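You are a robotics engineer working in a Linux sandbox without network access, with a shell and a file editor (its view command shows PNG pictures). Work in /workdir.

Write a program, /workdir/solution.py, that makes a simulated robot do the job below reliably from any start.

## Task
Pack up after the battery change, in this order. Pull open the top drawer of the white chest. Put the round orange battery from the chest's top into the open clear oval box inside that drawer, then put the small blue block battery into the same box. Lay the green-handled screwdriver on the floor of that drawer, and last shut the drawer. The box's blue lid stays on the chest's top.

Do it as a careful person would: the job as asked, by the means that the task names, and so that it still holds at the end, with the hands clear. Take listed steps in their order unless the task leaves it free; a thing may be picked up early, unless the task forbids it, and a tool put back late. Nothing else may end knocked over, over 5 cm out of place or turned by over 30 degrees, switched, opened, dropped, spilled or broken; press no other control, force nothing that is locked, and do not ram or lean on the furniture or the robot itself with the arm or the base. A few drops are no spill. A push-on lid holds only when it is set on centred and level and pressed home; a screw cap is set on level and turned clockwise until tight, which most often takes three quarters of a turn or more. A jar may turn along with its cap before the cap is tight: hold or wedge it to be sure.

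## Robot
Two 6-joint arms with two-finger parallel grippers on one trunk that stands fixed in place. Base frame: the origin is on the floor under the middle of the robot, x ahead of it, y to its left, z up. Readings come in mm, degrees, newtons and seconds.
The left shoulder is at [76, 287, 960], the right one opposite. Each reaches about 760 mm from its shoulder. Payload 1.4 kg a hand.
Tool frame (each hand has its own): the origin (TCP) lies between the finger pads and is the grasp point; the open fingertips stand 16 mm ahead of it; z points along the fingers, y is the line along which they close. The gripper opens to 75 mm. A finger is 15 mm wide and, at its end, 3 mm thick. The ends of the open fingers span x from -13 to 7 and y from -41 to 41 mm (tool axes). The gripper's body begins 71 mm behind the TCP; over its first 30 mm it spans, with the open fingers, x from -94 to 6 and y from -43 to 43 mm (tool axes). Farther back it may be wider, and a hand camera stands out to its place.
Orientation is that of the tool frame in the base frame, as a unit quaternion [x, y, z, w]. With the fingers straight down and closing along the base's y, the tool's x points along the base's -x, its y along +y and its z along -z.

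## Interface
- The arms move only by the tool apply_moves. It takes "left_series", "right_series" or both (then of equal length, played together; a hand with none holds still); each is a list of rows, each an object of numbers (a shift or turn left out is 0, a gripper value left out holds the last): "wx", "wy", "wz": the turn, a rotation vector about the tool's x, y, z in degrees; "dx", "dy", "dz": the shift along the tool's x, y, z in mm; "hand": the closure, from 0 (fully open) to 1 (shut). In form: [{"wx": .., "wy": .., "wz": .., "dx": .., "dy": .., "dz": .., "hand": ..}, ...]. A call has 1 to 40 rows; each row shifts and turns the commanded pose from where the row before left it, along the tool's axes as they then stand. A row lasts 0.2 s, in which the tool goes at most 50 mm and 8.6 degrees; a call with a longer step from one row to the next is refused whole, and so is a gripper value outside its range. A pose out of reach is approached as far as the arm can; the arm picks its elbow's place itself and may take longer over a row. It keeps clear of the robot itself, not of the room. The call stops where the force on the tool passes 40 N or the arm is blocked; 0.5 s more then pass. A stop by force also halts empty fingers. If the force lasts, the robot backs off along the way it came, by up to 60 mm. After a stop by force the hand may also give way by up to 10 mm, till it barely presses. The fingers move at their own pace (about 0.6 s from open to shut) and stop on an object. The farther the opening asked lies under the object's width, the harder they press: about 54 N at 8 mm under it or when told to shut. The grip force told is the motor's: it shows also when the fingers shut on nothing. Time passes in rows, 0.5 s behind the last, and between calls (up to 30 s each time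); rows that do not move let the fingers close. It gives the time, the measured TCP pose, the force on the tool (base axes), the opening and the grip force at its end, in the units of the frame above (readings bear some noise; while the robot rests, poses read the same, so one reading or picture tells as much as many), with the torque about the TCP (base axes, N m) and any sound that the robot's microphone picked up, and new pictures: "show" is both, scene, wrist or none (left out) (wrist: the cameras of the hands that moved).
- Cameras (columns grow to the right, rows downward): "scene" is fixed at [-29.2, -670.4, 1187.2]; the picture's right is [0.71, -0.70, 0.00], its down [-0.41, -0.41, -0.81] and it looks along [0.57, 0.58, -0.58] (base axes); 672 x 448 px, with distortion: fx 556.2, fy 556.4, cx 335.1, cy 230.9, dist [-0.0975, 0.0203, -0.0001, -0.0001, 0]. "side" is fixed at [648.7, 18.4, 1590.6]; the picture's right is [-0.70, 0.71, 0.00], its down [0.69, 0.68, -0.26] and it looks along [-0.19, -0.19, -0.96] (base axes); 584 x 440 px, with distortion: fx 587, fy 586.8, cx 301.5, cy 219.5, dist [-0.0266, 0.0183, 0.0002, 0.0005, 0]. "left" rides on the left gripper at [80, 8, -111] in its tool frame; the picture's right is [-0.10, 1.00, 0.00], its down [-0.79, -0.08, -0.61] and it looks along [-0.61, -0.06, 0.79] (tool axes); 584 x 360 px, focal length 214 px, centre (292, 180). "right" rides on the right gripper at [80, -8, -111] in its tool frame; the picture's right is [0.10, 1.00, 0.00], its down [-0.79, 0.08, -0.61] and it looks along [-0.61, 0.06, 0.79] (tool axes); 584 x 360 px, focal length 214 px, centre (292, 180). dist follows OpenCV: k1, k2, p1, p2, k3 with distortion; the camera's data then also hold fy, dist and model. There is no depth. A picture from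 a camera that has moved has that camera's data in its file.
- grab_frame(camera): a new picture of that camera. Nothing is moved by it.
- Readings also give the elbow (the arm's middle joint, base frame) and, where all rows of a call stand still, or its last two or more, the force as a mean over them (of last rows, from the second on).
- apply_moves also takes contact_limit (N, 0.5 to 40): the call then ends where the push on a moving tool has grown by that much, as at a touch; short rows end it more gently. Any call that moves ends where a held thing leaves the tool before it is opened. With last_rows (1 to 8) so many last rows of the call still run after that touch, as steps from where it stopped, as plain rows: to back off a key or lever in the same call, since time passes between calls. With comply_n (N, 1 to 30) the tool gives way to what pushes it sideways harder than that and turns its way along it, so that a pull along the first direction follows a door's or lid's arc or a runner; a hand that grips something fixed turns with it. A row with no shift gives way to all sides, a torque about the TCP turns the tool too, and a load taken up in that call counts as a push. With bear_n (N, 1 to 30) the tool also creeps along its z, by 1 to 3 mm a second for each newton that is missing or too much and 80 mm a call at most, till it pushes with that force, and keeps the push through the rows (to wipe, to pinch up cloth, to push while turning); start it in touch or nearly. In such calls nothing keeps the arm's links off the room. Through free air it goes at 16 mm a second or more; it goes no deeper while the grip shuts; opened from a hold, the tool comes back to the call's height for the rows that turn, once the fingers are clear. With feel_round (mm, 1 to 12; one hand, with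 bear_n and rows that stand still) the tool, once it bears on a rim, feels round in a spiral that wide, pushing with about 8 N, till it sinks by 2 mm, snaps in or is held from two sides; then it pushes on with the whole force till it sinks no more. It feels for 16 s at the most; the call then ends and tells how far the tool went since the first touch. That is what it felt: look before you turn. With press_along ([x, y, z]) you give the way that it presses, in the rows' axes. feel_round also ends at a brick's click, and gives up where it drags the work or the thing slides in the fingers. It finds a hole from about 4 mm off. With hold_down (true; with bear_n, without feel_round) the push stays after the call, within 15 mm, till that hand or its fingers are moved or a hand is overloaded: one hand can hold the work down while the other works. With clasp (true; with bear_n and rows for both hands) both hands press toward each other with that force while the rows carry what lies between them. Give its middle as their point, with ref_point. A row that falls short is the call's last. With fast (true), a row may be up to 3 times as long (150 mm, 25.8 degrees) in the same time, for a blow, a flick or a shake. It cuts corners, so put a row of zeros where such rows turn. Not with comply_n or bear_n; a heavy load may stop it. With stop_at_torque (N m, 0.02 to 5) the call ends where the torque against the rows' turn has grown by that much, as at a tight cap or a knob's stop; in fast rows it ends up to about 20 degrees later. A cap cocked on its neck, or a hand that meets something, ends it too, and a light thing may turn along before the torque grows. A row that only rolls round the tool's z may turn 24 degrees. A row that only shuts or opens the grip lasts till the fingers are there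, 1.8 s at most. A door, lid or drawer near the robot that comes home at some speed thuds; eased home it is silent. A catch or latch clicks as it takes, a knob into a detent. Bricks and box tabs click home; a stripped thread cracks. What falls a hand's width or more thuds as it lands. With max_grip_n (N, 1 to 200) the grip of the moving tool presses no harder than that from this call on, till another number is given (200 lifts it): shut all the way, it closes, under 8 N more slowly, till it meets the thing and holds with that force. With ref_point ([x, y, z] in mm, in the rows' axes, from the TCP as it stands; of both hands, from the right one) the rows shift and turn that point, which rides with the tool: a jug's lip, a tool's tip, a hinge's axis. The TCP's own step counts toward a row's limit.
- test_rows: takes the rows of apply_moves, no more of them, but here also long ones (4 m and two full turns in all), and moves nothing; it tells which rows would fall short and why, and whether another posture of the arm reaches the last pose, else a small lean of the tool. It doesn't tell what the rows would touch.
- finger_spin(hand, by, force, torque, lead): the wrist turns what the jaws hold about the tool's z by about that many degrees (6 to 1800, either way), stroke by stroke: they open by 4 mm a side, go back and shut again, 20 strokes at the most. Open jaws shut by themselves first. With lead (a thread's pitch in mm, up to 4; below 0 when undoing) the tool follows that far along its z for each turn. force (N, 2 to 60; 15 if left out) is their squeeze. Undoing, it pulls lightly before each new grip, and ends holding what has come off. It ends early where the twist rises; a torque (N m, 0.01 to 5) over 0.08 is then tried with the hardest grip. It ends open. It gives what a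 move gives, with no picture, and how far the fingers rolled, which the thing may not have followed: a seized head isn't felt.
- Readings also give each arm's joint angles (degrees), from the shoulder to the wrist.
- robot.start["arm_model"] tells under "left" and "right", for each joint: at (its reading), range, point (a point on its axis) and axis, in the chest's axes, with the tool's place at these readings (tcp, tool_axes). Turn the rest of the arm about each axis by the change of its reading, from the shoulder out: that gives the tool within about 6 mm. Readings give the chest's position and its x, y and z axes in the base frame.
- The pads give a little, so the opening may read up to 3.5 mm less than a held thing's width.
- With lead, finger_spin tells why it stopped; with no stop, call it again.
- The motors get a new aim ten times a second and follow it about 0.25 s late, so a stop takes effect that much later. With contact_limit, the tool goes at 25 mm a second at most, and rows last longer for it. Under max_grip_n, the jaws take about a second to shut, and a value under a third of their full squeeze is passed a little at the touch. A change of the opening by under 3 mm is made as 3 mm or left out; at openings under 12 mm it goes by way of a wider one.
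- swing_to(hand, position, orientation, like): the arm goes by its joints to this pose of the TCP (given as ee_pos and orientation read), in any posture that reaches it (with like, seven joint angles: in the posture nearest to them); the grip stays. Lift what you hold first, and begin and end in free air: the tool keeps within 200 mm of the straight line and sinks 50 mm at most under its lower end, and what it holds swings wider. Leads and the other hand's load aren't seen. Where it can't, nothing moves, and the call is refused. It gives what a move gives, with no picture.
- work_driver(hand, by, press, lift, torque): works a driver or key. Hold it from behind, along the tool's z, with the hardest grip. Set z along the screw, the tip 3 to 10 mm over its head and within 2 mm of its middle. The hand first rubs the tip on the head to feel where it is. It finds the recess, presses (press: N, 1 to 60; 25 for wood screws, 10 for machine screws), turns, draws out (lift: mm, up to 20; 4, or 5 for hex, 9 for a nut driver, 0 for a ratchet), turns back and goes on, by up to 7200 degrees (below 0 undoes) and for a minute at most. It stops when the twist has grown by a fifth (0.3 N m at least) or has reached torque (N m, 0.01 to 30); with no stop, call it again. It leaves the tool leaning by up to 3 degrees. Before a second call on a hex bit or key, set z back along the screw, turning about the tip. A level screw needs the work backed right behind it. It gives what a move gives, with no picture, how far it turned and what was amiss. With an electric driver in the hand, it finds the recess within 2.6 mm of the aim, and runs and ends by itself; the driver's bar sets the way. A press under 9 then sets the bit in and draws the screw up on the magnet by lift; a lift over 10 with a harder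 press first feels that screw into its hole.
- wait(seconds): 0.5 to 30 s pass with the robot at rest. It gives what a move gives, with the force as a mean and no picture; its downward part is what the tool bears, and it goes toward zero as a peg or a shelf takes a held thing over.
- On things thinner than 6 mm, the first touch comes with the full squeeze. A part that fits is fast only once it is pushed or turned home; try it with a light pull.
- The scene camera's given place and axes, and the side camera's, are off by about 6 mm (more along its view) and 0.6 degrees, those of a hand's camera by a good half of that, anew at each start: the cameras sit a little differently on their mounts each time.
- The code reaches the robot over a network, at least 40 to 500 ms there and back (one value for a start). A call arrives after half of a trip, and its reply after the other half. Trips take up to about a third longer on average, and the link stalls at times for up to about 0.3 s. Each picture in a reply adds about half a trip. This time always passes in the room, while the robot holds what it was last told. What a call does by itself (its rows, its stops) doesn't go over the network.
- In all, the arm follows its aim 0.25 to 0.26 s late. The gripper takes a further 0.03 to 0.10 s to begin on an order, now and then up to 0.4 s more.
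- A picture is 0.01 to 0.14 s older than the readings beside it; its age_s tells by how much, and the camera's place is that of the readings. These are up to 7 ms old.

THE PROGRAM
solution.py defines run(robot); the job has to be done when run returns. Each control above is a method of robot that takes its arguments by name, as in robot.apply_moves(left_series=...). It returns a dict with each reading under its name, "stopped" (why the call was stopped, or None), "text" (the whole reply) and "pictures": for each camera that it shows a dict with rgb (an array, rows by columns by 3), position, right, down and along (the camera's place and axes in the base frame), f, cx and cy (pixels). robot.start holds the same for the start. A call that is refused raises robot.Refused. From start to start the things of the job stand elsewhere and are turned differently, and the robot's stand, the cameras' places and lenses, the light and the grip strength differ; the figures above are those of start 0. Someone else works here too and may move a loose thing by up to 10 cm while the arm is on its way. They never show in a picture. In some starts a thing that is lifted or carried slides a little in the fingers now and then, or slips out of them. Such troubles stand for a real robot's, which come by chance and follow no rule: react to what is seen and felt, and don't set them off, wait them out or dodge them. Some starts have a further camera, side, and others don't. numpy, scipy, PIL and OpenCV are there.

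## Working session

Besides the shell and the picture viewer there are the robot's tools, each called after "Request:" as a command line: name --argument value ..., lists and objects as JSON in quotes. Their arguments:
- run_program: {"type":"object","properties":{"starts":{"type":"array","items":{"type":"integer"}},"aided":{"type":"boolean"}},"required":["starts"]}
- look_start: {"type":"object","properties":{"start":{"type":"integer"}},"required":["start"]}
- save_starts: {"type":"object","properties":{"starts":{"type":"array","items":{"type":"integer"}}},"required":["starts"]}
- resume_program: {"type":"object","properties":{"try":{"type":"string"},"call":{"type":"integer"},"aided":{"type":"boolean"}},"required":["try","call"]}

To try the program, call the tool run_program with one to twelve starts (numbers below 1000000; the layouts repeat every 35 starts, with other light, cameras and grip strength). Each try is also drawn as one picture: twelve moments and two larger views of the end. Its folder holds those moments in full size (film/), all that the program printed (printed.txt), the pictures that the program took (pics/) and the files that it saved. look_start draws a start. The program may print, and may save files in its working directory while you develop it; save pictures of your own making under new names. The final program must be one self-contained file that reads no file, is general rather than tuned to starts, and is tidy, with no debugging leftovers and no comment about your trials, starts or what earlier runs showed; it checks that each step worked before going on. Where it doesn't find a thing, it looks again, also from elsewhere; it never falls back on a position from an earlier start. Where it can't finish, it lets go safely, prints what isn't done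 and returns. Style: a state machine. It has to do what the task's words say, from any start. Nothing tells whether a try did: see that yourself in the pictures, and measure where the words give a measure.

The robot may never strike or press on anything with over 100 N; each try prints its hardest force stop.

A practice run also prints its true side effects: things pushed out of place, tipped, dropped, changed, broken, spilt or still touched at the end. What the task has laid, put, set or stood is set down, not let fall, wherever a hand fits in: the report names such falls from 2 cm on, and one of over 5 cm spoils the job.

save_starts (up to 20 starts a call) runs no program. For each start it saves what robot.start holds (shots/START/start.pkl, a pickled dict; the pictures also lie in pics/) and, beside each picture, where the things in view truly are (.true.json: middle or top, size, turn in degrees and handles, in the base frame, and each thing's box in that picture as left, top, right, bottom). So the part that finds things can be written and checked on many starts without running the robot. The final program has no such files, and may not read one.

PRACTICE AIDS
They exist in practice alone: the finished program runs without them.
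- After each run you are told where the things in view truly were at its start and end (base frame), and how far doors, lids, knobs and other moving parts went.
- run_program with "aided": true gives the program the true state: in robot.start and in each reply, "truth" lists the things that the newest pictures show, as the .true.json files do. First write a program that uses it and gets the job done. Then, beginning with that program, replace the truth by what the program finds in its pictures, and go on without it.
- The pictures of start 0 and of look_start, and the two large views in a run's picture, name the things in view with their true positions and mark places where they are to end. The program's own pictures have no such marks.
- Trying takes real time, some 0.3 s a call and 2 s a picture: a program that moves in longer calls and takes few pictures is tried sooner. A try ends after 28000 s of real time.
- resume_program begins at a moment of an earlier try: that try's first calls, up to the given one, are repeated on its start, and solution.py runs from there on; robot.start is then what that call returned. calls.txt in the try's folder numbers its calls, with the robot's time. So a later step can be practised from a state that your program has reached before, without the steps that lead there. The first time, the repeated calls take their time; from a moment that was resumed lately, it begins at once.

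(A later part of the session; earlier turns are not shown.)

```bash
cd /workdir && cat src/d_arm.py
```

```text
# ---------------------------------------------------------------- moving an arm

class Trouble(Exception):
    """A step did not work out; the state machine decides what follows."""


class NoWay(Trouble):
    """An arm has not moved, since no free way leads to its goal."""


JOINT_LAG = np.array([0.12, 0.72, 0.2, 0.28, 0.25, 0.15])    # degrees that friction holds a joint back
JOINT_GIVE = np.array([0.5, 1.0, 2.0, 1.5, 0.8, 0.8])        # and how much farther a free joint may trail its command
JOINT_COST = np.array([1.0, 1.0, 0.7, 0.5, 0.4, 0.25])
FOLDED = np.array([0.0, -45, 100, 80, 90, 0])
FIRST_DOUBT = np.r_[0.2, 0.2, 0.25, 2.5, 2, 2.7, 12, 12, 7, [0.7] * 3, [2.7] * 3, [0.3] * 3]   # joints, base, camera
POSTURE_DOUBT = np.r_[0.03, 0.05, 0.05, 0.15, 0.1, 0.1, [0.7] * 3, [0] * 9]


def joint_line(a, b, step=2.0):
    return np.linspace(a, b, int(np.ceil(np.max(np.abs(b - a) * JOINT_COST) / step)) + 1)


class Arm:
    """One arm: its readings, the angles last commanded, and how it truly stands against its readings.

    Angles are true ones, with the joints' offsets and sag in them, unless they are called the motors'.
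    """

    def __init__(self, robot, side, world):
        self.robot, self.side, self.world = robot, side, world
        self.other = None
        self.held, self.hold = None, None        # the thing in the hand and its place in the tool frame
        self.rng = np.random.default_rng(0)
        self.read(robot.start)
        self.aim = self.motors.copy()
        self.lag = JOINT_LAG.copy()
        self.taut = np.zeros(6)                  # which way the command pulls at each joint, from -1 to 1
        self.rest = FOLDED
        self.offsets = np.zeros(6)
        self.base = Frame()
        self.mount = self.reading.inverse().carrying(camera_frame(robot.start["pictures"][side]))
        self.covariance = np.diag(FIRST_DOUBT ** 2)
        self.last_seen = self.motors

    def read(self, reply):
        self.reply = reply
        self.reading = Frame(reply[self.side + "_ee_pos"], Rotation.from_quat(reply[self.side + "_orientation"]).as_matrix())
        coarse = np.array(reply[self.side + "_joint angles"], float)[JOINTS]
        J = joint_motions(self.side, coarse)[:3]
        self.motors = coarse + J.T @ np.linalg.solve(J @ J.T + 4 * np.eye(3), self.reading.origin - forward(self.side, coarse)[0])
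        self.width = float(reply[self.side + "_grip_width"])

    @property
    def q(self):
        return self.motors + self.offsets + sag(self.motors)

    @property
    def load(self):
        return self.held and self.held.spheres_at(self.hold)

    def to_motors(self, q):
        return q - self.offsets - sag(q)

    def tool(self, q=None):
        return self.base.carrying(Frame(*forward(self.side, self.q if q is None else q)))

    def solve(self, p, R):
        """Joint angles for tool poses, and about how many mm each leaves to the end of the arm's reach."""
        q, reserve = inverse(self.side, self.base.inward(p), self.base.R.T @ R)
        motors = self.to_motors(q)
        return q, np.minimum(reserve, 3 * np.delete(np.minimum(motors - Q_LOW, Q_HIGH - motors), 2, -1).min(-1))

    def camera_motions(self):
        """The camera's shift and turn about the TCP for each unit of the 18 calibration values, as columns."""
        tool = self.tool()
        joints = np.kron(np.eye(2), self.base.R) @ joint_motions(self.side, self.q)
        base, mount = np.eye(6), np.kron(np.eye(2), tool.R)
        base[:3] = rigid_motions(tool.origin[None], self.base.outward(arm_base(self.side)))[0].T
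        mount[:3, 3:] = tool.R @ rigid_motions(np.zeros((1, 3)), self.mount.origin)[0, 3:].T
        return np.hstack([joints, base, mount])

    def doubt(self):
        """How far the TCP may be from where it is believed to be."""
        H = self.camera_motions()[:3, :12]
        return float(np.sqrt(np.trace(H @ self.covariance[:12, :12] @ H.T)))

    def calibrate(self, change):
        self.offsets = self.offsets + change[:6]
        self.base = self.base.nudged(change[6:12], self.base.outward(arm_base(self.side)))
        self.mount = self.mount.nudged(change[12:], self.mount.origin)

    def clearance(self, q, width, load, other, ground=None, skip=(), **drawer):
        """Free distance from the room and from the robot itself; fingers and load may come down to the ground."""
        centres, radii = arm_spheres(self.side, q, width, load)
        points = self.base.outward(centres)
        room = self.world.loose_distance(points, skip)
        if ground is not None:
            low = radii < 2
            low[len(hand_spheres(width)):-LINKS] = True
            points[:, low, 2] = np.maximum(points[:, low, 2], ground + 30)
        room = np.minimum(room, self.world.fixed_distance(points, **drawer)) - radii
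        coarse = np.flatnonzero((radii > 5) | (np.arange(len(radii)) % 7 == 0))
        centres, radii = centres[:, coarse], radii[coarse]
        own = body_distance(centres) - radii
        own[:, -LINKS:2 - LINKS] = 1e3
        others, sizes = arm_spheres(self.other.side, other, self.other.width)
        keep = (sizes > 10) | (np.arange(len(sizes)) % 12 == 0)
        gaps = cdist(centres.reshape(-1, 3), others[keep]) - sizes[keep] - 20
        own = np.minimum(own, gaps.min(1).reshape(own.shape) - radii)
        folded = np.linalg.norm(centres[:, :-LINKS, None] - centres[:, None, -LINKS:4 - LINKS], axis=-1) - 42
        return room.min(1), np.minimum(own.min(1), (folded.min(2) - radii[:-LINKS]).min(1))

    def route(self, goal, margin, over_chest):
        """Joint angles that lead to the goal through free air, or None."""
        start, load = self.q, self.load
        ends = np.array([start, goal])
        room, own = self.clearance(ends, self.width, load, self.other.q)

        def free(path):
            away = np.abs((path[:, None] - ends) * JOINT_COST).max(-1)
            r, o = self.clearance(path, self.width, load, self.other.q)
            fine = (r >= np.minimum(margin, (room - 2 + away).min(-1))) & (o >= np.minimum(12, (own - 2 + away).min(-1)))
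            if over_chest:
                tcp = self.base.outward(forward(self.side, path)[0])
                fine &= (self.world.caught(tcp) | (away.min(1) < 3)) & (tcp[:, 2] < TOP + 110)
            return fine.all()

        def join(nodes):
            return np.vstack([joint_line(a, b, 1.0) for a, b in zip(nodes, nodes[1:])])

        def nearest(tree, q):
            return int(np.argmin(np.linalg.norm((np.array([node for node, _ in tree]) - q) * JOINT_COST, axis=1)))

        def branch(tree, n):
            return [] if n is None else [tree[n][0]] + branch(tree, tree[n][1])

        def shortened(path):
            for _ in range(60):
                a, b = np.sort(self.rng.integers(len(path), size=2))
                cut = joint_line(path[a], path[b], 1.0)
                if len(cut) < b - a and free(cut):
                    path = np.vstack([path[:a], cut, path[b + 1:]])
            return path

        if free(join(ends)):
            return join(ends)
        drawn_in = np.where([0, 1, 1, 1, 0, 0], FOLDED, ends) - ends
        for share in (0.15, 0.3, 0.5, 0.75, 1.0):
            path = join([start, *(ends + share * drawn_in), goal])
            if free(path):
                return shortened(path)
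        low, high = Q_LOW + [8, 8, 14, 8, 8, 8], Q_HIGH - 8
        low[0], high[0] = ends[:, 0].min() - 25, ends[:, 0].max() + 25
        trees = [[(start, None)], [(goal, None)]]
        for k in range(1500):
            grow, meet = trees[k % 2], trees[1 - k % 2]
            sample = start + self.rng.random() * (goal - start) + self.rng.random() ** 2 * drawn_in[0] * (not over_chest)
            sample = np.clip(sample + self.rng.normal(size=6) * (8 + k / 50) / np.sqrt(JOINT_COST), low, high)
            i = nearest(grow, sample)
            way = sample - grow[i][0]
            sample = grow[i][0] + way * min(1, self.rng.uniform(3, 25) / np.linalg.norm(way * JOINT_COST))
            if not free(joint_line(grow[i][0], sample)):
                continue
            grow.append((sample, i))
            j = nearest(meet, sample)
            if free(joint_line(sample, meet[j][0])):
                halves = branch(grow, len(grow) - 1), branch(meet, j)
                return shortened(join(halves[k % 2][::-1] + halves[1 - k % 2]))
        return None

    def command(self, rows, **options):
        """Plays rows. False if they were cut short; the command then starts anew from where the arm is."""
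        self.read(self.robot.apply_moves(**{self.side + "_series": rows}, **options))
        if self.reply["stopped"] or "out of reach" in self.reply["text"]:
            self.aim, self.taut = self.motors.copy(), np.zeros(6)
            return False
        return True

    def send(self, aims, step, **options):
        """Leads the command along the motors' angles, at most so many mm a row. True if the arm went all the way."""
        aims = np.clip(aims, Q_LOW - 0.8, Q_HIGH + 0.8)
        dense = np.vstack([joint_line(a, b, 0.15)[1:] for a, b in zip([self.aim, *aims], aims)] + [aims[-1]])
        ps, Rs = forward(self.side, dense)
        angles = np.degrees(np.arccos(np.clip(((Rs[1:] * Rs[:-1]).sum((1, 2)) - 1) / 2, -1, 1)))
        run = np.r_[0, np.cumsum(np.maximum(np.linalg.norm(np.diff(ps, axis=0), axis=1), 5.5 * angles))]
        p, R = forward(self.side, self.aim)
        rows, ends, k = [], [], -1
        while k < len(dense) - 1:
            here = run[max(k, 0)]
            k = max(k + 1, np.searchsorted(run, here + min(step, 12 + here, 7 + 0.45 * (run[-1] - here)), "right") - 1)
            values = [*(R.T @ (ps[k] - p)), *spin_of(R.T @ Rs[k])]
            rows.append(dict(zip(("dx", "dy", "dz", "wx", "wy", "wz"), map(float, values))))
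            ends.append(dense[k])
            p, R = ps[k], Rs[k]
        rows, ends = rows + [dict(dx=0.0)], ends + ends[-1:]
        for first in range(0, len(rows), 40):
            self.aim = ends[first:first + 40][-1]
            if not self.command(rows[first:first + 40], **options):
                return False
        return True

    def trailing(self):
        """How far the joints trail their command beyond what friction explains."""
        return np.clip(self.aim - self.motors - self.taut * self.lag, -JOINT_GIVE, JOINT_GIVE)

    def follow(self, path, step, **options):
        """Moves along joint angles; the command leads each joint by as much as friction holds it back."""
        goals, trailing, aims = self.to_motors(np.array(path, float)), self.trailing(), []
        for before, goal in zip([self.motors, *goals], goals):
            self.taut = np.clip(self.taut + (goal - before) * JOINT_COST / 0.05, -1, 1)
            aims.append(goal + trailing + self.taut * self.lag)
        return self.send(aims, step, **options)

    def travel(self, goal, step=38.0, margin=22.0):
        """Goes to joint angles by a way that keeps clear of everything, and with a load over the chest."""
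        for _ in range(3):
            ways = (self.route(goal, room, over) for over in [True] * bool(self.held) + [False] for room in (margin, 15.0, 7.0)[:3 - over])
            path = next((way for way in ways if way is not None), None)
            if path is None:
                raise NoWay(f"the {self.side} arm finds no free way")
            if self.follow(path, step):
                return
            self.check_load()
            reached = np.argmin(np.abs((path - self.q) * JOINT_COST).max(-1))
            self.follow(path[max(reached - 4, 0):reached + 1][::-1], 15)
        raise Trouble(f"the {self.side} arm is held up on its way")

    def slide(self, p, R, step=15.0, **options):
        """Moves the tool in a straight line. True if nothing stopped it."""
        tool = self.tool()
        w = spin_of(tool.R.T @ R)
        t = np.linspace(0, 1, int(max(np.linalg.norm(p - tool.origin) / 3, np.linalg.norm(w))) + 2)[1:, None]
        q, reserve = self.solve(tool.origin + t * (p - tool.origin), tool.R @ spin(t * w))
        if reserve.min() < -12:
            raise Trouble(f"the {self.side} arm can't reach that far")
        q[:, 2] = np.maximum(q[:, 2], Q_LOW[2] + 4)
        arrived = self.follow(q, step, **options)
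        self.check_load()
        return arrived

    def trim(self, p, R, tolerance=1.3, tries=4):
        """Takes out what friction has left between the tool and its pose; gives the distance that remains."""
        goal = self.solve(p, R)[0]
        goal[2] = max(goal[2], Q_LOW[2] + 4)
        for _ in range(tries):
            if np.linalg.norm(self.tool().origin - p) < tolerance:
                break
            taut, trailing = self.taut, self.trailing()
            if not self.follow([np.where(np.abs(goal - self.q) * JOINT_COST > 0.06, goal, self.q)], 8):
                break
            self.lag = np.clip(self.lag + 0.2 * (self.trailing() - trailing) * (self.taut - taut), 0.3 * JOINT_LAG, 2 * JOINT_LAG)
        return float(np.linalg.norm(self.tool().origin - p))

    def urge(self, shift, step=10.0):
        """Shifts the command on, so that the soft arm pulls or pushes harder. True if nothing stopped it."""
        p, R = forward(self.side, self.aim)
        q, reserve = inverse(self.side, p + line((0, 0, 0), shift, 3)[1:] @ self.base.R, R)
        fine = np.minimum.accumulate((reserve > 0.5) & (q > Q_LOW - 0.8).all(1) & (q < Q_HIGH + 0.8).all(1))
        return fine.any() and self.send(q[fine], step) and fine.all()

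    def relax(self):
        """Brings the command back to where the arm is, so that it no longer pulls or pushes."""
        self.taut = np.zeros(6)
        self.send([self.motors], 15)

    def grip(self, width):
        self.command([{"hand": float(np.clip(1 - width / FULL_OPEN, 0, 1))}])

    def check_load(self):
        """Notices when the fingers have shut on nothing, which means that the held thing is gone."""
        if self.held and self.reply["stopped"]:
            self.read(self.robot.wait(seconds=1.0))
        if self.held and self.width < 6:
            lost, self.held = self.held, None
            raise Trouble(f"the {lost.name} slipped out of the {self.side} hand")

    def park(self):
        """Folds the arm and turns it out of the way."""
        q = np.tile(FOLDED, (13, 1))
        q[:, 0] = np.linspace(-60, 60, 13)
        room, own = self.clearance(q, self.width, self.load, self.other.q)
        self.rest = q[np.argmax(np.minimum(room, 70) + np.minimum(own, 30) - 0.3 * np.abs(q[:, 0]))]
        if np.abs(self.rest - self.q).max() > 12:
            self.travel(self.rest, margin=35.0)
```

```bash
cd /workdir && cat src/c_view.py src/e_eyes.py
```

```text
# ---------------------------------------------------------------- pictures and edges

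STEP, GAP, BAR, DARK = range(4)                  # the kinds of edge that are looked for
NAVY, BLUE, ORANGE, GREEN = range(4)             # the things' colours


def camera_frame(picture):
    axes = np.column_stack([picture[k] for k in ("right", "down", "along")])
    return Frame(picture["position"], Rotation.from_matrix(axes).as_matrix())


def white_of(picture):
    """The colour that a camera gives to the room's pale, neutral surfaces."""
    pixels = np.asarray(picture["rgb"], np.float32)[::3, ::3, :3].reshape(-1, 3)
    return np.median(pixels[pixels.sum(1) >= np.percentile(pixels.sum(1), 60)], 0) + 1


class View:
    """A picture with its camera."""

    def __init__(self, picture, frame, white):
        self.frame = frame
        self.focal = np.array([picture["f"], picture.get("fy", picture["f"])], float)
        self.centre = np.array([picture["cx"], picture["cy"]], float) - 0.5
        self.bend = np.array(picture.get("dist", (0, 0)), float)[:2]
        soft = cv2.GaussianBlur(np.asarray(picture["rgb"], np.float32)[..., :3], (0, 0), 0.6) / white
        r, g, b = np.moveaxis(np.log(soft / np.percentile(soft[::3, ::3, 1], 80) + 0.08), -1, 0)
        self.log = np.dstack([0.3 * r + 0.5 * g + 0.2 * b, r - g, b - g]).astype(np.float32)
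        self.hidden = np.zeros(r.shape, np.uint8)

    def tint(self, kind):
        """How strongly each pixel shows one of the things' colours; about 1 on the thing."""
        red, blue = self.log[..., 1], self.log[..., 2]
        if kind == NAVY:
            return (blue - 3 * np.abs(red) - 0.15) / 0.8
        if kind == BLUE:
            return np.minimum((-red - 0.1 * blue) / 0.2, blue / 0.42)
        if kind == ORANGE:
            return np.minimum(red / 0.44, (red - blue) / 0.8)
        return np.minimum(-red / 0.8, -blue / 0.34)

    def project(self, points):
        local = self.frame.inward(points)
        flat = local[..., :2] / np.maximum(local[..., 2:], 1e-3)
        r2 = np.minimum((flat ** 2).sum(-1, keepdims=True), 2)
        return flat * (1 + self.bend[0] * r2 + self.bend[1] * r2 ** 2) * self.focal + self.centre

    def rays(self, pixels):
        bent = (np.asarray(pixels, float) - self.centre) / self.focal
        flat = bent
        for _ in range(6):
            r2 = (flat ** 2).sum(-1, keepdims=True)
            flat = bent / (1 + self.bend[0] * r2 + self.bend[1] * r2 ** 2)
        return np.concatenate([flat, np.ones_like(flat[..., :1])], -1) @ self.frame.R.T

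    def on_level(self, pixels, z):
        d = self.rays(pixels)
        return self.frame.origin + d * (z - self.frame.origin[2]) / np.minimum(d[..., 2:], -1e-3)

    def depth(self, points):
        return self.frame.inward(points)[..., 2]

    def sample(self, image, pixels):
        flat = np.clip(pixels, -9, 3000).astype(np.float32).reshape(len(pixels), -1, 2)
        out = cv2.remap(image, flat, None, cv2.INTER_LINEAR, borderMode=cv2.BORDER_REPLICATE)
        return out.reshape(pixels.shape[:-1] + image.shape[2:])

    def usable(self, pixels, border=3):
        h, w = self.hidden.shape
        u, v = np.moveaxis(np.rint(np.clip(pixels, -9, 3000)).astype(int), -1, 0)
        inside = (u >= border) & (u < w - border) & (v >= border) & (v < h - border)
        return inside & (self.hidden[np.clip(v, 0, h - 1), np.clip(u, 0, w - 1)] == 0)

    def shows(self, points, world=None):
        """Which points are in the picture and not behind the robot or the furniture."""
        points = np.asarray(points, float)
        seen = self.usable(self.project(points)) & (self.depth(points) > 25)
        return seen if world is None else seen & in_sight(self.frame.origin, points, world)

    def hide(self, points, grow):
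        """Masks the outline of a convex part."""
        front = points[self.depth(points) > 8]
        if len(front) > 2:
            hull = cv2.convexHull(np.clip(self.project(front), -3000, 3000).astype(np.int32))
            cv2.fillConvexPoly(self.hidden, hull, 1)
            cv2.polylines(self.hidden, [hull], True, 1, 2 * grow + 1)

    def hide_spheres(self, centres, radii):
        for pixel, depth, radius in zip(self.project(centres), self.depth(centres), radii):
            if depth > radius and np.abs(pixel).max() < 2000:
                cv2.circle(self.hidden, tuple(pixel.astype(int)), int(self.focal[0] * radius / depth), 1, -1)


def in_sight(eye, points, world):
    """Whether the furniture leaves the line from an eye to each point free."""
    way = np.where(np.abs(points - eye) < 1e-6, 1e-6, points - eye)
    free = np.ones(way.shape[:-1], bool)
    for low, high in world.solids():
        a, b = (np.add(low, 1.5) - eye) / way, (np.subtract(high, 1.5) - eye) / way
        enter, leave = np.minimum(a, b).max(-1), np.maximum(a, b).min(-1)
        free &= ~((enter < leave) & (enter < 1) & (leave > 0))
    return free


def find_edges(view, pixels, normals, kinds, reach, widths=None):
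    """The best few edges of its kind along each normal: their offsets in pixels and their scores (0 to 1)."""
    kinds = np.broadcast_to(kinds, len(pixels))
    offsets = np.arange(-reach - 6, reach + 6.1, 0.5)
    tangents = normals[:, ::-1] * [1, -1]
    spots = pixels[:, None] + offsets[:, None] * normals[:, None]
    strips = spots[:, :, None] + np.array([-3, -1.5, 0, 1.5, 3])[:, None] * tangents[:, None, None]
    values = view.sample(view.log, strips)
    profile = values.mean(2)

    def slope(signal, sigma):
        return 2 * ndimage.gaussian_filter1d(signal, 2 * sigma, axis=1, order=1)

    def dip(signal, sigma):
        return (2 * sigma) ** 2 * ndimage.gaussian_filter1d(signal, 2 * sigma, axis=1, order=2)

    lengthwise = ndimage.gaussian_filter1d(values[:, :, 3:, 0].mean(2) - values[:, :, :2, 0].mean(2), 2, axis=1) / 4.5
    across = slope(profile, 1.0)
    response = np.sqrt(across[..., 0] ** 2 + 0.4 * (across[..., 1:] ** 2).sum(-1)) - 1.2 * np.abs(lengthwise)
    response /= 0.018
    response[kinds == DARK] = across[kinds == DARK, :, 0] / 0.1
    for k in np.flatnonzero((kinds == GAP) | (kinds == BAR)):
        sigma = float(np.clip(0.45 * widths[k], 0.8, 3.5))
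        light = profile[k:k + 1, :, 0]
        response[k] = (dip(light, sigma) - 0.6 * sigma * np.abs(slope(light, sigma)))[0] / 0.02
    response = np.where(view.usable(spots), np.maximum(response, 0), 0)
    peak = response == ndimage.maximum_filter1d(response, 7, axis=1)
    scores = np.where(peak, response ** 2 / (response ** 2 + 1), 0)
    before, after = np.roll(response, 1, 1), np.roll(response, -1, 1)
    exact = offsets + 0.25 * np.clip((after - before) / np.maximum(2 * response - before - after, 1e-6), -1, 1)
    best = np.argsort(-scores[:, 12:-12], axis=1)[:, :max(3, int(reach // 4))] + 12
    return np.take_along_axis(exact, best, 1), np.take_along_axis(scores, best, 1)


def edge_motion(view, points, tangents, motions):
    """Pixels, normals, and how far each edge point moves along its normal for each motion (n, k, 3)."""
    pixels = view.project(points)
    along = unit(view.project(points + 0.5 * tangents) - pixels)
    normals = along[:, ::-1] * [1, -1]
    moved = (view.project(points[:, None] + 0.02 * motions) - pixels[:, None]) / 0.02
    return pixels, normals, (moved * normals[:, None]).sum(-1)


def settle(change, J, found, scores, prior, mean, blurs):
    """Weighted fit of a change to the edges nearest to it; gives it with its information and support."""
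    for blur in blurs:
        miss = found - (J @ change)[:, None]
        pull = scores * np.exp(-0.5 * (miss / blur) ** 2)
        pull /= pull.sum(1, keepdims=True) + 0.15
        weight = pull.sum(1) / (3 * blur ** 2)
        information = (J.T * weight) @ J
        change = np.linalg.solve(information + prior, J.T @ ((pull * found).sum(1) / (3 * blur ** 2)) + prior @ mean)
    support = (scores * np.exp(-0.5 * ((found - (J @ change)[:, None]) / 1.2) ** 2)).max(1)
    return change, information, support


# ---------------------------------------------------------------- placing a camera by the chest's edges

def chest_lines(opening):
    """The chest's straight edges: (from, to, kind, whether the drawer carries it)."""
    w, d = HALF_WIDTH, opening
    lines = [((-w, y, TOP), (w, y, TOP), STEP, 0) for y in (0, DEPTH)]
    lines += [((x, 0, TOP), (x, DEPTH, TOP), STEP, 0) for x in (-w, w)]
    lines += [((w, DEPTH, 40), (w, DEPTH, TOP), STEP, 0), ((-w, 0, 33), (w, 0, 33), STEP, 0)]
    lines += [((x, 0, 33), (x, 0, TOP if d < 5 else FRONT_LOW), STEP, 0) for x in (-w, w)]
    for lower in (0, 184, 372):
        bow = handle_point(np.linspace(-58, 58, 5)) - lower * UP
        lines += [(a, b, BAR, lower == 0) for a, b in zip(bow, bow[1:])]
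    if d < 5:
        lines += [((-w, 0, z), (w, 0, z), GAP, 0) for z in (FRONT_HIGH + 1, FRONT_LOW - 1)]
    else:
        lines += [((-w, y, z), (w, y, z), STEP, 1) for y, z in ((0, FRONT_HIGH), (FRONT_THICK, FRONT_HIGH), (0, FRONT_LOW))]
        lines += [((x, 0, FRONT_LOW), (x, 0, FRONT_HIGH), STEP, 1) for x in (-w, w)]
        lines += [((-w, 0, FRONT_HIGH + 2), (w, 0, FRONT_HIGH + 2), STEP, 0)]
    if d >= 60:
        lines += [((x, INNER_FRONT, WALL_TOP), (x, d, WALL_TOP), STEP, 1)
                  for x in (-OUTER_HALF, -INNER_HALF, INNER_HALF, OUTER_HALF)]
        lines += [((-INNER_HALF, INNER_FRONT, WALL_TOP), (INNER_HALF, INNER_FRONT, WALL_TOP), STEP, 1)]
    return lines


def chest_outline(world, view):
    """Points on the chest's edges that a view shows: (points, tangents, kinds, on the drawer)."""
    parts = []
    lines = chest_lines(world.opening)
    rows = [line(a, b, 1.5)[2:-2] - [0, moves * world.opening, 0] for a, b, _, moves in lines]
    seen = np.split(view.shows(np.vstack(rows), world), np.cumsum([len(r) for r in rows]))
    for (a, b, kind, moves), points, shown in zip(lines, rows, seen):
        points = points[shown]
        if len(points) > 3:
            run = np.r_[0, np.cumsum(np.minimum(np.linalg.norm(np.diff(view.project(points), axis=0), axis=1), 9))]
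            points = points[np.searchsorted(run, np.arange(min(4, run[-1] / 2), run[-1], 9))]
            parts.append(np.hstack([points, np.tile([*unit(np.subtract(b, a)), kind, moves], (len(points), 1))]))
    parts = np.vstack(parts + [np.zeros((0, 8))])
    return parts[:, :3], parts[:, 3:6], parts[:, 6].astype(int), parts[:, 7]


def register(view, world, pivot, covariance):
    """Fits a camera's place (shift, turn about the pivot) and the drawer's opening to the chest's edges.

    Gives the change of these seven, the information on it, and how well each edge point agrees.
    """
    frame, opening, prior = view.frame, world.opening, np.linalg.inv(covariance)
    none = np.zeros(7)

    def measure(change, reach=None):
        view.frame, world.opening = frame.nudged(change, pivot), max(opening + change[6], 0)
        points, tangents, kinds, moves = chest_outline(world, view)
        if len(points) < 12:
            return None
        motions = -np.concatenate([rigid_motions(points, pivot + change[:3]), moves[:, None, None] * [0, 1.0, 0]], 1)
        pixels, normals, J = edge_motion(view, points, tangents, motions)
        reach = reach or int(np.clip(2.6 * np.percentile(np.sqrt(((J @ covariance) * J).sum(1)), 80), 8, 56))
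        widths = np.where(kinds == BAR, 9, 2) * view.focal[0] / view.depth(points)
        return (J, *find_edges(view, pixels, normals, kinds, reach, widths), reach)

    def merit(fit):
        return (fit[2] - 0.25).sum() - 1.5 * fit[0] @ prior @ fit[0]

    def polish(change):
        for blurs in ((3, 2.5, 2, 1.5), (1.5, 1.2, 1, 0.8, 0.8)):
            near = measure(change, 8)
            if near is None:
                return none, np.zeros((7, 7)), np.zeros(1)
            step, information, support = settle(none, *near[:3], prior, -change, blurs)
            change = change + step
        return change, information, support

    starts, first = [none], measure(none)
    if first is not None:
        J, found, scores, reach = first
        blur, rng = max(2.0, reach / 14), np.random.default_rng(0)
        table = (scores[:, None] * np.exp(-0.5 * ((found[:, None] - np.arange(-reach, reach + 1)[:, None]) / blur) ** 2)).max(-1)
        table[:, [0, -1]] = 0
        draws = rng.normal(size=(6000, 7)) @ np.linalg.cholesky(covariance).T * rng.uniform(0.3, 1.4, (6000, 1))
        votes = table[np.arange(len(J)), np.clip(np.rint(draws @ J.T).astype(int) + reach, 0, 2 * reach)].sum(1)
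        rough = [settle(s, J, found, scores, prior, none, (blur, blur, 2, 2, 1.5)) for s in [none, *draws[np.argsort(-votes)[:12]]]]
        starts = []
        for change, _, _ in sorted(rough, key=merit, reverse=True):
            if len(starts) < 3 and all(np.abs(J @ (change - c)).mean() > 1 for c in starts):
                starts.append(change)
    best = max(map(polish, starts), key=merit)
    view.frame, world.opening = frame, opening
    return best


def edge_pieces(view):
    """Short pieces of the picture's edges, laid onto the level of the chest's top: (x, y, direction, weight)."""
    light = cv2.GaussianBlur(view.log[..., 0], (0, 0), 1.0)
    gx, gy = cv2.Sobel(light, cv2.CV_32F, 1, 0) / 8, cv2.Sobel(light, cv2.CV_32F, 0, 1) / 8
    size = np.hypot(gx, gy)
    even = np.minimum(size, 0.02) / (size + 1e-6)
    xx, xy, yy = [cv2.GaussianBlur(a * b * even ** 2, (0, 0), 3) for a, b in ((gx, gx), (gx, gy), (gy, gy))]
    angle = 0.5 * np.arctan2(2 * xy, xx - yy)
    order = np.hypot(xx - yy, 2 * xy) / (xx + yy + 1e-9)
    v, u = np.nonzero((size > 0.004) & (order > 0.55))
    pixels, normals = np.stack([u, v], -1).astype(float), np.stack([np.cos(angle[v, u]), np.sin(angle[v, u])], -1)
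    sides = [ndimage.map_coordinates(size, (pixels + s * normals).T[::-1], order=1) for s in (-1, 1)]
    keep = (size[v, u] >= np.maximum(*sides)) & view.usable(pixels) & (unit(view.rays(pixels))[:, 2] < -0.25)
    pixels, normals, strength = pixels[keep], normals[keep], size[v, u][keep] / 0.008
    points = view.on_level(pixels, TOP)
    along = view.on_level(pixels + normals[:, ::-1] * [1, -1], TOP) - points
    weight = np.linalg.norm(along, axis=1) * strength ** 2 / (1 + strength ** 2)
    return points[:, 0], points[:, 1], np.degrees(np.arctan2(along[:, 1], along[:, 0])), weight


def chest_guesses(views, count=10):
    """Places of the chest in the base frame whose top fits the edges of these views and bears the blue lid."""
    cell, n = 7.0, 380
    half = np.rint(np.array([HALF_WIDTH, DEPTH / 2]) / cell).astype(int)
    pieces = [edge_pieces(v) for v in views]
    lid = np.vstack([v.on_level(np.argwhere((v.tint(NAVY) > 0.6) & (v.hidden == 0))[:, ::-1], TOP) for v in views])

    def chart(x, y, yaw, weights=None):
        c, s = np.cos(np.radians(yaw)), np.sin(np.radians(yaw))
        span = [[-n * cell / 2, n * cell / 2]] * 2
        return np.histogram2d(c * x + s * y, c * y - s * x, n, span, weights=weights)[0].astype(np.float32)

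    guesses = []
    for yaw in np.arange(0, 180, 1.5):
        votes = np.zeros((n, n), np.float32)
        for axis in (0, 1):
            sides = 0
            for x, y, direction, weight in pieces:
                near = np.abs(wrap(direction - yaw - 90 * axis, 180)) < 6
                marks = np.minimum(chart(x[near], y[near], yaw, weight[near]) / cell, 1)
                sides = sides + ndimage.maximum_filter1d(marks, 3, axis=1 - axis)
            sides = np.sqrt(np.maximum(ndimage.uniform_filter1d(sides, 2 * half[axis] + 1, axis=axis), 0))
            votes += np.roll(sides, half[1 - axis], 1 - axis) + np.roll(sides, -half[1 - axis], 1 - axis)
        if len(lid) > 30:
            votes += 2 * ndimage.uniform_filter(chart(lid[:, 0], lid[:, 1], yaw), 2 * half + 1) * np.prod(2 * half + 1) / len(lid)
        for _ in range(3):
            i, j = np.unravel_index(np.argmax(votes), votes.shape)
            guesses.append((votes[i, j], turn(2, yaw) @ [(i + 0.5 - n / 2) * cell, (j + 0.5 - n / 2) * cell, 0], yaw))
            votes[max(i - 3, 0):i + 4, max(j - 3, 0):j + 4] = 0
    chosen = []
    for _, middle, yaw in sorted(guesses, key=lambda g: -g[0]):
        if len(chosen) < count and all(np.linalg.norm(middle - m) > 25 or abs(wrap(yaw - a, 180)) > 6 for m, a in chosen):
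            chosen.append((middle, yaw))
    places = [level(*(middle - DEPTH / 2 * heading(yaw + flip + 90)), yaw + flip) for middle, yaw in chosen for flip in (0, 180)]
    return [p for p in places if p.inward(np.zeros(3))[1] < DEPTH / 4]


# ---------------------------------------------------------------- taking pictures

FINGER_OUTSIDE = np.array([(6, 3.2, 14), (6, 3.9, 8), (6, 5, 2), (6, 6.1, -4), (6, 7.2, -10), (6, 9.2, -16), (6, 11.8, -22),
                           (6, 14.3, -28), (6, 16.8, -34), (6, 19.4, -40), (6, 21.9, -46)])
FINGER_INSIDE = np.array([(-4.9, 0, 13), (-9.8, 0, 8), (-15.1, 0, 2), (-19.4, 0, -4), (-23.1, 0, -10), (-26.7, 0, -16),
                          (-30.4, 0, -22), (-33.8, 0, -28)])


def finger_points(points, width, sign):
    return (points + [0, width / 2, 0]) * [1, sign, 1]


def hand_parts(width):
    """The hand as convex parts in the tool frame, as its own camera sees it."""
    tip = np.vstack([FINGER_OUTSIDE[:5], FINGER_INSIDE[:5], [(6, 0, 16), (6, 3, 16), (6, 0, -10)]])
    root = np.vstack([FINGER_OUTSIDE[4:], FINGER_INSIDE[4:], [(6, 0, -10), (6, 0, -60), (6, 27, -60), (-62, 0, -68), (-62, 27, -68)]])
    parts = [finger_points(part, width, sign) for part in (tip, root) for sign in (-1, 1)]
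    return parts + [np.stack(combos(*sides), -1) for sides in (((7, -62), (-44, 44), (-61, -100)), ((-12, -75), (-32, 32), (-90, -150)))]


class Eyes:
    """The cameras. Every picture is placed by the chest's edges, which also keeps the arms calibrated."""

    def __init__(self, robot, world, arms):
        self.robot, self.world, self.arms = robot, world, arms
        pictures = robot.start["pictures"]
        self.white = {name: white_of(picture) for name, picture in pictures.items()}
        self.fixed = {name: camera_frame(picture) for name, picture in pictures.items() if name not in arms}
        self.covariance = {name: np.diag(np.r_[[10] * 3, [0.9] * 3] ** 2) for name in self.fixed}
        for side, arm in arms.items():
            self.find_mount(arm, pictures[side])

    def find_mount(self, arm, picture):
        """Finds how a hand's camera sits from the outline of the fingers in its picture."""
        view, given = View(picture, arm.mount, self.white[arm.side]), arm.mount
        edges = [finger_points(edge, arm.width, sign)[::sign * way] for sign in (-1, 1)
                 for edge, way in ((FINGER_OUTSIDE, 1), (FINGER_INSIDE, -1))]
        points, tangents = np.vstack(edges), np.vstack([unit(np.gradient(e, axis=0)) for e in edges])
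        prior, change = np.linalg.inv(arm.covariance[12:, 12:]), np.zeros(6)
        for reach, blurs in ((16, (8, 5, 3, 2)), (8, (3, 2, 1.5, 1))):
            view.frame = given.nudged(change, given.origin)
            pixels, normals, J = edge_motion(view, points, tangents, -rigid_motions(points, view.frame.origin))
            step, information, support = settle(np.zeros(6), J, *find_edges(view, pixels, normals, DARK, reach), prior, -change, blurs)
            change = change + step
        if support.mean() > 0.45:
            arm.mount = given.nudged(change, given.origin)
            arm.covariance[12:, 12:] = np.linalg.inv(information + prior)

    def view(self, name, picture=None):
        """A picture, new unless one is given, at the place where its camera is believed to be; the robot is masked."""
        if picture is None:
            picture = self.robot.grab_frame(camera=name)["pictures"][name]
        own = self.arms.get(name)
        view = View(picture, own.tool().carrying(own.mount) if own else self.fixed[name], self.white[name])
        base, (low, high) = self.world.robot or Frame(), PLATE
        for y in np.arange(low[1], high[1], 52):
            view.hide(base.outward(np.stack(combos((low[0], high[0]), (y, y + 52), (low[2], high[2])), -1)), 3)
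        for z in range(0, 800, 100):
            view.hide(base.outward(oval_points(2 * COLUMN_RADIUS, 2 * COLUMN_RADIUS, (z, z + 100), 7)), 3)
        for arm in self.arms.values():
            if arm is own:
                for part in hand_parts(arm.width):
                    view.hide(arm.tool().outward(part), 3)
            else:
                centres, radii = arm_spheres(arm.side, arm.q, arm.width, arm.load)
                view.hide_spheres(arm.base.outward(centres), radii + 9)
        return view

    def find_chest(self, views):
        """Finds the chest in views given in the base frame, and goes over to its frame. True if it is there."""
        given, world, best = [view.frame for view in views.values()], World(), None
        spread = np.diag(np.r_[[12] * 3, [1.2] * 3, 0.5] ** 2)
        for guess in chest_guesses(list(views.values())):
            merit, count, bases = 0.0, 0, []
            for view, frame in zip(views.values(), given):
                view.frame = guess.inverse().carrying(frame)
                change, _, support = register(view, world, np.array([0, DEPTH / 2, TOP]), spread)
                merit, count = merit + (support - 0.35).sum(), count + len(support)
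                bases += [guess.inverse().nudged(change, np.array([0, DEPTH / 2, TOP])).inverse()] * int(support.sum())
                view.frame = frame
            if bases and (best is None or merit > best[0]):
                best = merit, count, bases
        if best is None or best[0] < max(12, 0.12 * best[1]):
            return False
        x, y, _ = np.mean([place.origin for place in best[2]], 0)
        along = np.mean([place.R[:, 0] for place in best[2]], 0)
        self.world.robot = level(x, y, 0, np.degrees(np.arctan2(along[1], along[0]))).inverse()
        self.fixed = {name: self.world.robot.carrying(frame) for name, frame in self.fixed.items()}
        for arm in self.arms.values():
            arm.base = self.world.robot
        return True

    def look(self, name, picture=None):
        """A picture placed by the chest's edges; its `sure` tells whether they bore the place out."""
        view, world, arm = self.view(name, picture), self.world, self.arms.get(name)
        if arm:
            moved = min(np.abs((arm.motors - arm.last_seen) * JOINT_COST).max() / 20, 2)
            arm.covariance, arm.last_seen = arm.covariance + np.diag(moved * POSTURE_DOUBT ** 2), arm.motors
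            H, pivot, wide = arm.camera_motions(), arm.tool().origin, np.diag(FIRST_DOUBT ** 2)
        else:
            H, pivot, wide = np.eye(6), view.frame.origin, np.diag(np.r_[[10] * 3, [0.9] * 3] ** 2)
        known = arm.covariance if arm else self.covariance[name]
        wide[12:, 12:] = known[12:, 12:]
        best = None
        for covariance, extra in ((known, 0.0), (known + wide, 0.12)):
            spread = np.diag(np.r_[[0.8] * 3, [0.08] * 3, world.doubt] ** 2)
            spread[:6, :6] += H @ covariance @ H.T
            change, information, support = register(view, world, pivot, 2 * spread)
            if best is None or support.mean() - extra > best[0]:
                best = support.mean() - extra, covariance, spread, change, information, support
            if support.mean() > 0.55:
                break
        _, covariance, spread, change, information, support = best
        view.support = support.mean()
        view.sure = support.mean() > 0.42 and support.sum() > 15
        if view.sure:
            prior = np.linalg.inv(spread)
            after = np.linalg.inv(information / 2 + prior)
            change = after @ (information + prior / 2) @ change / 2
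            gain = covariance @ H.T @ prior[:6, :6]
            covariance = covariance - gain @ (spread - after)[:6, :6] @ gain.T
            view.frame = view.frame.nudged(change, pivot)
            world.opening, world.doubt = max(world.opening + change[6], 0), max(np.sqrt(after[6, 6]), 0.5)
            if arm:
                arm.covariance = covariance
                arm.calibrate(gain @ change[:6])
            else:
                self.covariance[name], self.fixed[name] = covariance, self.fixed[name].nudged(gain @ change[:6], pivot)
        return view
```

```bash
cd /workdir && cat src/f_things.py
```

```text
# ---------------------------------------------------------------- finding the things

def ring(x, radius, n=14):
    a = np.linspace(0, 2 * np.pi, n, endpoint=False)
    return np.stack([np.full(n, float(x)), radius * np.cos(a), radius * np.sin(a)], -1)


def rod(*stations):
    """Convex parts of a round body along x, from (x, radius) stations."""
    return [np.vstack([ring(*a), ring(*b)]) for a, b in zip(stations, stations[1:])]


def beads(low, high, radius, ys=(0,)):
    return [(x, y, 0, radius) for x in line([low], [high], max(radius, 6))[:, 0] for y in ys]


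class Thing:
    """A loose thing. Its frame lies in the middle of its coloured part, with x along its length."""

    def __init__(self, name, colour, parts, spheres, spans=(), rests=((0, 0),), bare_ends=(), balance=0.0):
        self.name, self.colour, self.parts, self.bare_ends = name, colour, parts, bare_ends
        self.spans, self.balance = spans, balance   # its width in the jaws along each axis; where its weight sits
        self.points = np.vstack(parts)
        self.size = np.ptp(self.points, axis=0)
        self.spheres = np.array(spheres, np.float32)
        self.rests = [turn(1, pitch) @ turn(0, roll) for roll, pitch in rests]
        self.place = None
        self.doubt = np.inf                      # how far the place may be off

    def spheres_at(self, place):
        return np.hstack([place.outward(self.spheres[:, :3]), self.spheres[:, 3:]])

    def lying_in(self, hold):
        """The upward way, in the tool frame, once the thing lies flat with the fingers above it."""
        long = np.argmax(np.where(np.abs(hold.R[1]) < 0.7, self.spans, 0))
        up = unit(np.cross(hold.R[:, long], [0, 1.0, 0]))
        return up * -np.sign(up[2])

    def distance(self, points):
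        local = self.place.inward(points)
        gap = box_distance(local, (self.spheres[:, :3] - self.spheres[:, 3:]).min(0), (self.spheres[:, :3] + self.spheres[:, 3:]).max(0))
        near = gap < 12
        gap[near] = (np.linalg.norm(local[near][:, None] - self.spheres[:, :3], axis=-1) - self.spheres[:, 3]).min(-1)
        return gap

    def paint(self, view, place, corner, shape):
        """How much of each pixel of a window would show the thing's colour."""
        def fill(points, value):
            pixels = np.clip((view.project(place.outward(points)) - corner + 0.5) * 3 - 0.5, -2000, 2000)
            cv2.fillConvexPoly(canvas, cv2.convexHull(np.rint(pixels * 16).astype(np.int32)), value, cv2.LINE_8, 4)

        canvas = np.zeros((3 * shape[0], 3 * shape[1]), np.uint8)
        for part in self.parts:
            fill(part, 255)
        eye = place.inward(view.frame.origin)[0]
        for end in self.bare_ends:
            if eye / end[0, 0] > 1:
                fill(end, 0)
        return cv2.resize(canvas, shape[::-1], interpolation=cv2.INTER_AREA) / np.float32(255)

    def fit(self, view, place_of, starts, steps, stiffness=0.0, world=None):
        """Fits the coloured outline: (values, agreement from 0 to 1, share of the outline that is in view)."""
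        first = place_of(starts[0])
        reach = np.linalg.norm(self.size) / 2 + 12
        around = view.project(first.origin + reach * np.vstack([np.eye(3), -np.eye(3)]) @ view.frame.R.T)
        low, high = np.floor(around.min(0)).clip(-60).astype(int), np.ceil(around.max(0)).clip(max=760).astype(int)
        if (high - low).min() < 4:
            return starts[0], 0.0, 0.0
        pixels = np.stack(np.meshgrid(np.arange(low[0], high[0]), np.arange(low[1], high[1])), -1).astype(float)
        free = view.usable(pixels, 0)
        if world is not None:
            free &= in_sight(view.frame.origin, view.on_level(pixels, first.origin[2]), world)
        tint = view.sample(view.tint(self.colour), pixels)
        full = np.percentile(tint[tint > 0.4], 70) if (tint > 0.4).any() else 1.0
        seen = np.clip((cv2.morphologyEx(tint, cv2.MORPH_CLOSE, np.ones((3, 3))) / full - 0.3) / 0.4, 0, 1) * free

        def misfit(values):
            drawn = self.paint(view, place_of(values), low, seen.shape) * free
            held = stiffness * (((values - starts[0]) / steps) ** 2).sum()
            return ((drawn - seen) ** 2).sum() / ((drawn ** 2).sum() + (seen ** 2).sum() + 1) + held

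        values = min(starts, key=misfit)
        for scale in (1, 0.4):
            simplex = np.vstack([values, values + scale * np.diag(steps)])
            result = minimize(misfit, values, method="Nelder-Mead", options=dict(initial_simplex=simplex, xatol=0.25, fatol=1e-3, maxfev=70))
            values = result.x
        drawn = self.paint(view, place_of(values), low, seen.shape)
        return values, 1 - result.fun, (drawn * free).sum() / (drawn.sum() + 1e-6)

    def sight(self, view, world):
        """Looks for the thing on the chest's top and in the drawer: (place, doubt) or None."""
        mask = cv2.morphologyEx(((view.tint(self.colour) > 0.45) & (view.hidden == 0)).astype(np.uint8), cv2.MORPH_CLOSE, np.ones((3, 3)))
        count, labels, stats, middles = cv2.connectedComponentsWithStats(mask)
        best = None
        for k in sorted(range(1, count), key=lambda n: -stats[n, 4])[:6]:
            ground = ground_under(view, middles[k], self.size[2] / 2, world)
            if ground is None or stats[k, 4] < 12:
                continue
            for n, rest in enumerate(self.rests):
                z = ground - (self.points @ rest.T)[:, 2].min()
                middle = view.on_level(middles[k], z)
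                grain = view.depth(middle) / view.focal[0]
                if not 0.12 < stats[k, 4] * grain ** 2 / (self.size[0] * self.size[1]) < 5:
                    continue

                def place_of(values):
                    return Frame((values[0], values[1], z), turn(2, values[2]) @ rest)

                starts = [np.array([*middle[:2], yaw]) for yaw in range(0, 180, 12)]
                values, agreement, shown = self.fit(view, place_of, starts, np.array([4.0, 4, 8]), world=world)
                merit = agreement - 0.06 * (n > 0)
                lies = ground != TOP or (abs(values[0]) < HALF_WIDTH - 3 and -3 < values[1] < DEPTH - 3)
                if lies and agreement > 0.72 and shown > 0.4 and (best is None or merit > best[0]):
                    slant = max(-unit(middle - view.frame.origin)[2], 0.15)
                    best = merit, place_of(values), (0.5 + grain) / slant * (1 + 8 * (1 - shown) + 10 * max(0.9 - agreement, 0))
                if agreement > 0.95:
                    break
        return best and best[1:]

    def update(self, view, world):
        """Takes what a view shows of the thing. True if it was seen."""
        sighting = self.sight(view, world) if view.sure else None
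        if sighting is None or sighting[1] > 9:
            return False
        place, doubt = sighting
        if self.place is None or doubt < 1.5 * self.doubt or np.linalg.norm(place.origin - self.place.origin) > 2 * doubt + 3:
            if self.place is not None and self.place.R[:2, 1] @ place.R[:2, 1] < 0:
                place = Frame(place.origin, turn(2, 180) @ place.R)
            self.place, self.doubt = self.aligned(place, view, world), doubt
        return True

    def aligned(self, place, view, world):
        return place

    def glimpse(self, view, world):
        """Where a patch of the thing's colour shows inside the box, however the thing lies there, or None."""
        pixels = np.argwhere((view.tint(self.colour) > 0.45) & (view.hidden == 0))[:, ::-1]
        spots = view.on_level(pixels, FLOOR + 12)
        spots = spots[(oval_distance(world.box.inward(spots), BOX_LENGTH, BOX_WIDTH) < -2) & in_sight(view.frame.origin, spots, world)]
        if view.sure and len(spots) > 8 and (view.depth(spots) ** 2).sum() / view.focal.prod() > 100:
            return np.median(spots, 0)
        return None

    def fit_hold(self, view, hold):
        """How the thing sits between the fingers in a view given in the tool frame, and how well that fits."""
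        def hold_of(values):
            return Frame(hold.origin + [values[0], 0, values[1]], turn(1, values[2]) @ hold.R)

        starts = np.stack(combos((0, -10, 10), (0, -8, 8), (0, -20, 20, -40, 40)), -1)
        values, agreement, _ = self.fit(view, hold_of, starts, np.array([4.0, 4, 8]), 0.004)
        return hold_of(values), agreement


class Screwdriver(Thing):
    """Its x points from the handle to the tip."""

    def __init__(self):
        super().__init__("screwdriver", GREEN, rod((-39, 6), (-35, 9), (39, 8.5)), beads(-31, 33, 9) + beads(44, 128, 3),
                         (170, 18, 18), balance=12.0)
        self.vote = 0.0

    def aligned(self, place, view, world):
        """Turns the frame round if the thin shaft shows at the handle's other end."""
        def shaft(sign):
            points = place.outward(line([sign * 47, 0, 0], [sign * 120, 0, 0], 4))
            points = points[view.shows(points, world)]
            if len(points) < 5:
                return 0.06
            pixels, normals, _ = edge_motion(view, points, place.R[:, 0], np.zeros((len(points), 1, 3)))
            gap = 1.5 + 3 * view.focal[0] / view.depth(points).mean()
            offsets = np.arange(-1.2, 1.3, 0.2)[:, None, None] * gap + np.array([-gap, 0, gap])[:, None]
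            a, b, c = np.moveaxis(view.sample(view.log, pixels[:, None, None] + offsets * normals[:, None, None])[..., 0], -1, 0)
            ridge = np.maximum(np.minimum(a, c) - b, b - np.maximum(a, c)).clip(0, 0.3)
            return ndimage.maximum_filter1d(ridge, 3, axis=1).mean(0).max()

        vote = shaft(1) - shaft(-1)
        if self.place is not None and abs(self.place.R[:, 0] @ place.R[:, 0]) > 0.9:
            vote += 0.7 * self.vote * np.sign(self.place.R[:, 0] @ place.R[:, 0])
        self.vote = abs(vote)
        return place if vote > 0 else place.carrying(level(0, 0, 0, 180))


def known_things():
    block = np.stack(combos((-22.3, 22.3), (-13, 13), (-8.7, 8.7)), -1)
    lid = np.vstack([oval_points(189, 102.6, (-5.5, 0), 10), oval_points(182.5, 96, (5.5,), 10)])
    return {"cell": Thing("orange battery", ORANGE, rod((-20.5, 7.1), (20.5, 7.1)), beads(-21, 21, 7.1), (50, 14.2, 14.2),
                          bare_ends=(ring(-20.5, 7.1), ring(20.5, 7.1))),
            "block": Thing("blue battery", BLUE, [block], beads(-17, 17, 8.8, (-5.5, 5.5)), (48, 26, 17.5),
                           ((0, 0), (90, 0), (0, 90))),
            "driver": Screwdriver(),
            "lid": Thing("blue lid", NAVY, [lid], [(*p, 7) for w in (90, 62, 34, 6) for p in oval_points(86 + w, w, (0,), w // 7 + 2)]
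                         + beads(-43, 43, 7, (-44, -30, -15, 0, 15, 30, 44)))}


def ground_under(view, pixel, height, world):
    """The level of what a thing seen at this pixel lies on: the chest's top, the drawer's floor, or None."""
    if view.rays(pixel)[2] > -0.1:
        return None
    x, y, _ = view.on_level(pixel, TOP + height)
    if view.frame.origin[2] > TOP + 25 and abs(x) < HALF_WIDTH + 15 and -15 < y < DEPTH + 15:
        return TOP
    spot = view.on_level(pixel, FLOOR + height)
    inside = abs(spot[0]) < INNER_HALF + 3 and INNER_FRONT - 3 < spot[1] + world.opening < INNER_BACK + 3
    return FLOOR if inside and in_sight(view.frame.origin, spot, world) else None


BOX_RINGS = ((BOX_TOP, 183.5, 95.6, 1.0), (FLOOR + 1, 176.5, 86.6, 0.5))     # level, length, width, weight


def find_box(views, world):
    """Finds the clear box by the faint edges of its rim and foot: (place, score, score of the next best place)."""
    step, bins = 2.0, 24
    xs = np.arange(-INNER_HALF, INNER_HALF + 1, step)
    ys = np.arange(INNER_FRONT, INNER_BACK + 1, step) - world.opening
    maps = np.zeros((2, bins, len(xs), len(ys)), np.float32)
    for view in views:
        soft = cv2.GaussianBlur(view.log, (0, 0), 0.7)
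        slopes = [cv2.Sobel(soft, cv2.CV_32F, *axis)[..., ::2] / 8 for axis in ((1, 0), (0, 1))]
        for k, (z, _, _, weight) in enumerate(BOX_RINGS):
            points = np.stack(np.meshgrid(xs, ys, [z], indexing="ij"), -1)[:, :, 0]
            pixels, shown = view.project(points), view.shows(points, world)
            if shown.sum() < 200:
                continue
            gx, gy = [view.sample(s, pixels) for s in slopes]
            noise = np.median(np.hypot(gx, gy)[shown], 0) * 1.5 + [0.002, 0.0015]
            ex, ey = [view.project(points + e) - pixels for e in np.eye(3)[:2]]
            for n, (c, s, _) in enumerate(heading(np.arange(bins) * 180 / bins)):
                t = unit(c * ex + s * ey).astype(np.float32)
                across, along = np.abs(gx * t[..., 1:] - gy * t[..., :1]), np.abs(gx * t[..., :1] + gy * t[..., 1:])
                edge = ((np.maximum(across - 1.5 * along, 0) / noise) ** 2).sum(-1)
                edge = edge / (1 + edge) * shown
                usual = cv2.GaussianBlur(edge, (0, 0), 6) / (cv2.GaussianBlur(shown.astype(np.float32), (0, 0), 6) + 1e-3)
                maps[k, n] += weight * (edge - usual) * shown

    def outline(yaw):
        rings = [turn(2, yaw) @ np.vstack([oval_points(length, width, (0,), 19)] + [line([-35, y, 0], [35, y, 0], 12) for y in (-width / 2, width / 2)]).T
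                 for _, length, width, _ in BOX_RINGS]
        directions = yaw + np.r_[np.tile(np.linspace(0, 180, 19), 2), np.zeros(14)]
        return np.array(rings)[:, :2] / step, np.rint(directions * bins / 180).astype(int) % bins

    def merit(values):
        rings, directions = outline(values[2])
        middle = (values[:2] - [xs[0], ys[0]]) / step
        return sum(ndimage.map_coordinates(m, np.vstack([directions, r + middle[:, None]]), order=1).sum() for m, r in zip(maps, rings))

    guesses = []
    for yaw in np.arange(0, 180, 3.0):
        rings, directions = outline(yaw)
        rings = np.rint(rings).astype(int)
        a, b = np.abs(rings).max((0, 2))
        votes = sum(m[n, a + i:len(xs) - a + i, b + j:len(ys) - b + j] for m, r in zip(maps, rings) for n, i, j in zip(directions, *r))
        for _ in range(2):
            i, j = np.unravel_index(np.argmax(votes), votes.shape)
            guesses.append((votes[i, j], np.array([xs[a + i], ys[b + j], yaw])))
            votes[max(i - 10, 0):i + 11, max(j - 10, 0):j + 11] = -1e3
    start = max(guesses, key=lambda g: g[0])[1]
    result = minimize(lambda v: -merit(v), start, method="Nelder-Mead",
                      options=dict(initial_simplex=np.vstack([start, start + 1.5 * np.eye(3)]), xatol=0.1, fatol=0.01))
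    rival = max(score for score, g in guesses if np.linalg.norm(g[:2] - start[:2]) > 25 or abs(wrap(g[2] - start[2], 180)) > 25)
    return level(*result.x[:2], FLOOR, result.x[2]), -result.fun, rival


def find_clutter(views, world):
    """Spots of the drawer's floor where something dark lies."""
    xs, ys = np.arange(24 - INNER_HALF, INNER_HALF - 23, 4), np.arange(INNER_FRONT + 24, INNER_BACK - 23, 4) - world.opening
    points = np.stack(np.meshgrid(xs, ys, [FLOOR + 8], indexing="ij"), -1)[:, :, 0]
    seen, dark = np.zeros((2, len(xs), len(ys)))
    for view in views:
        shown, light = view.shows(points, world), view.sample(view.log, view.project(points))[..., 0]
        if shown.sum() > 400:
            seen += shown
            dark += shown & (light < np.percentile(light[shown], 15) - 0.3)
    return points[ndimage.binary_opening(dark > 0.45 * seen, np.ones((2, 2)))]
```

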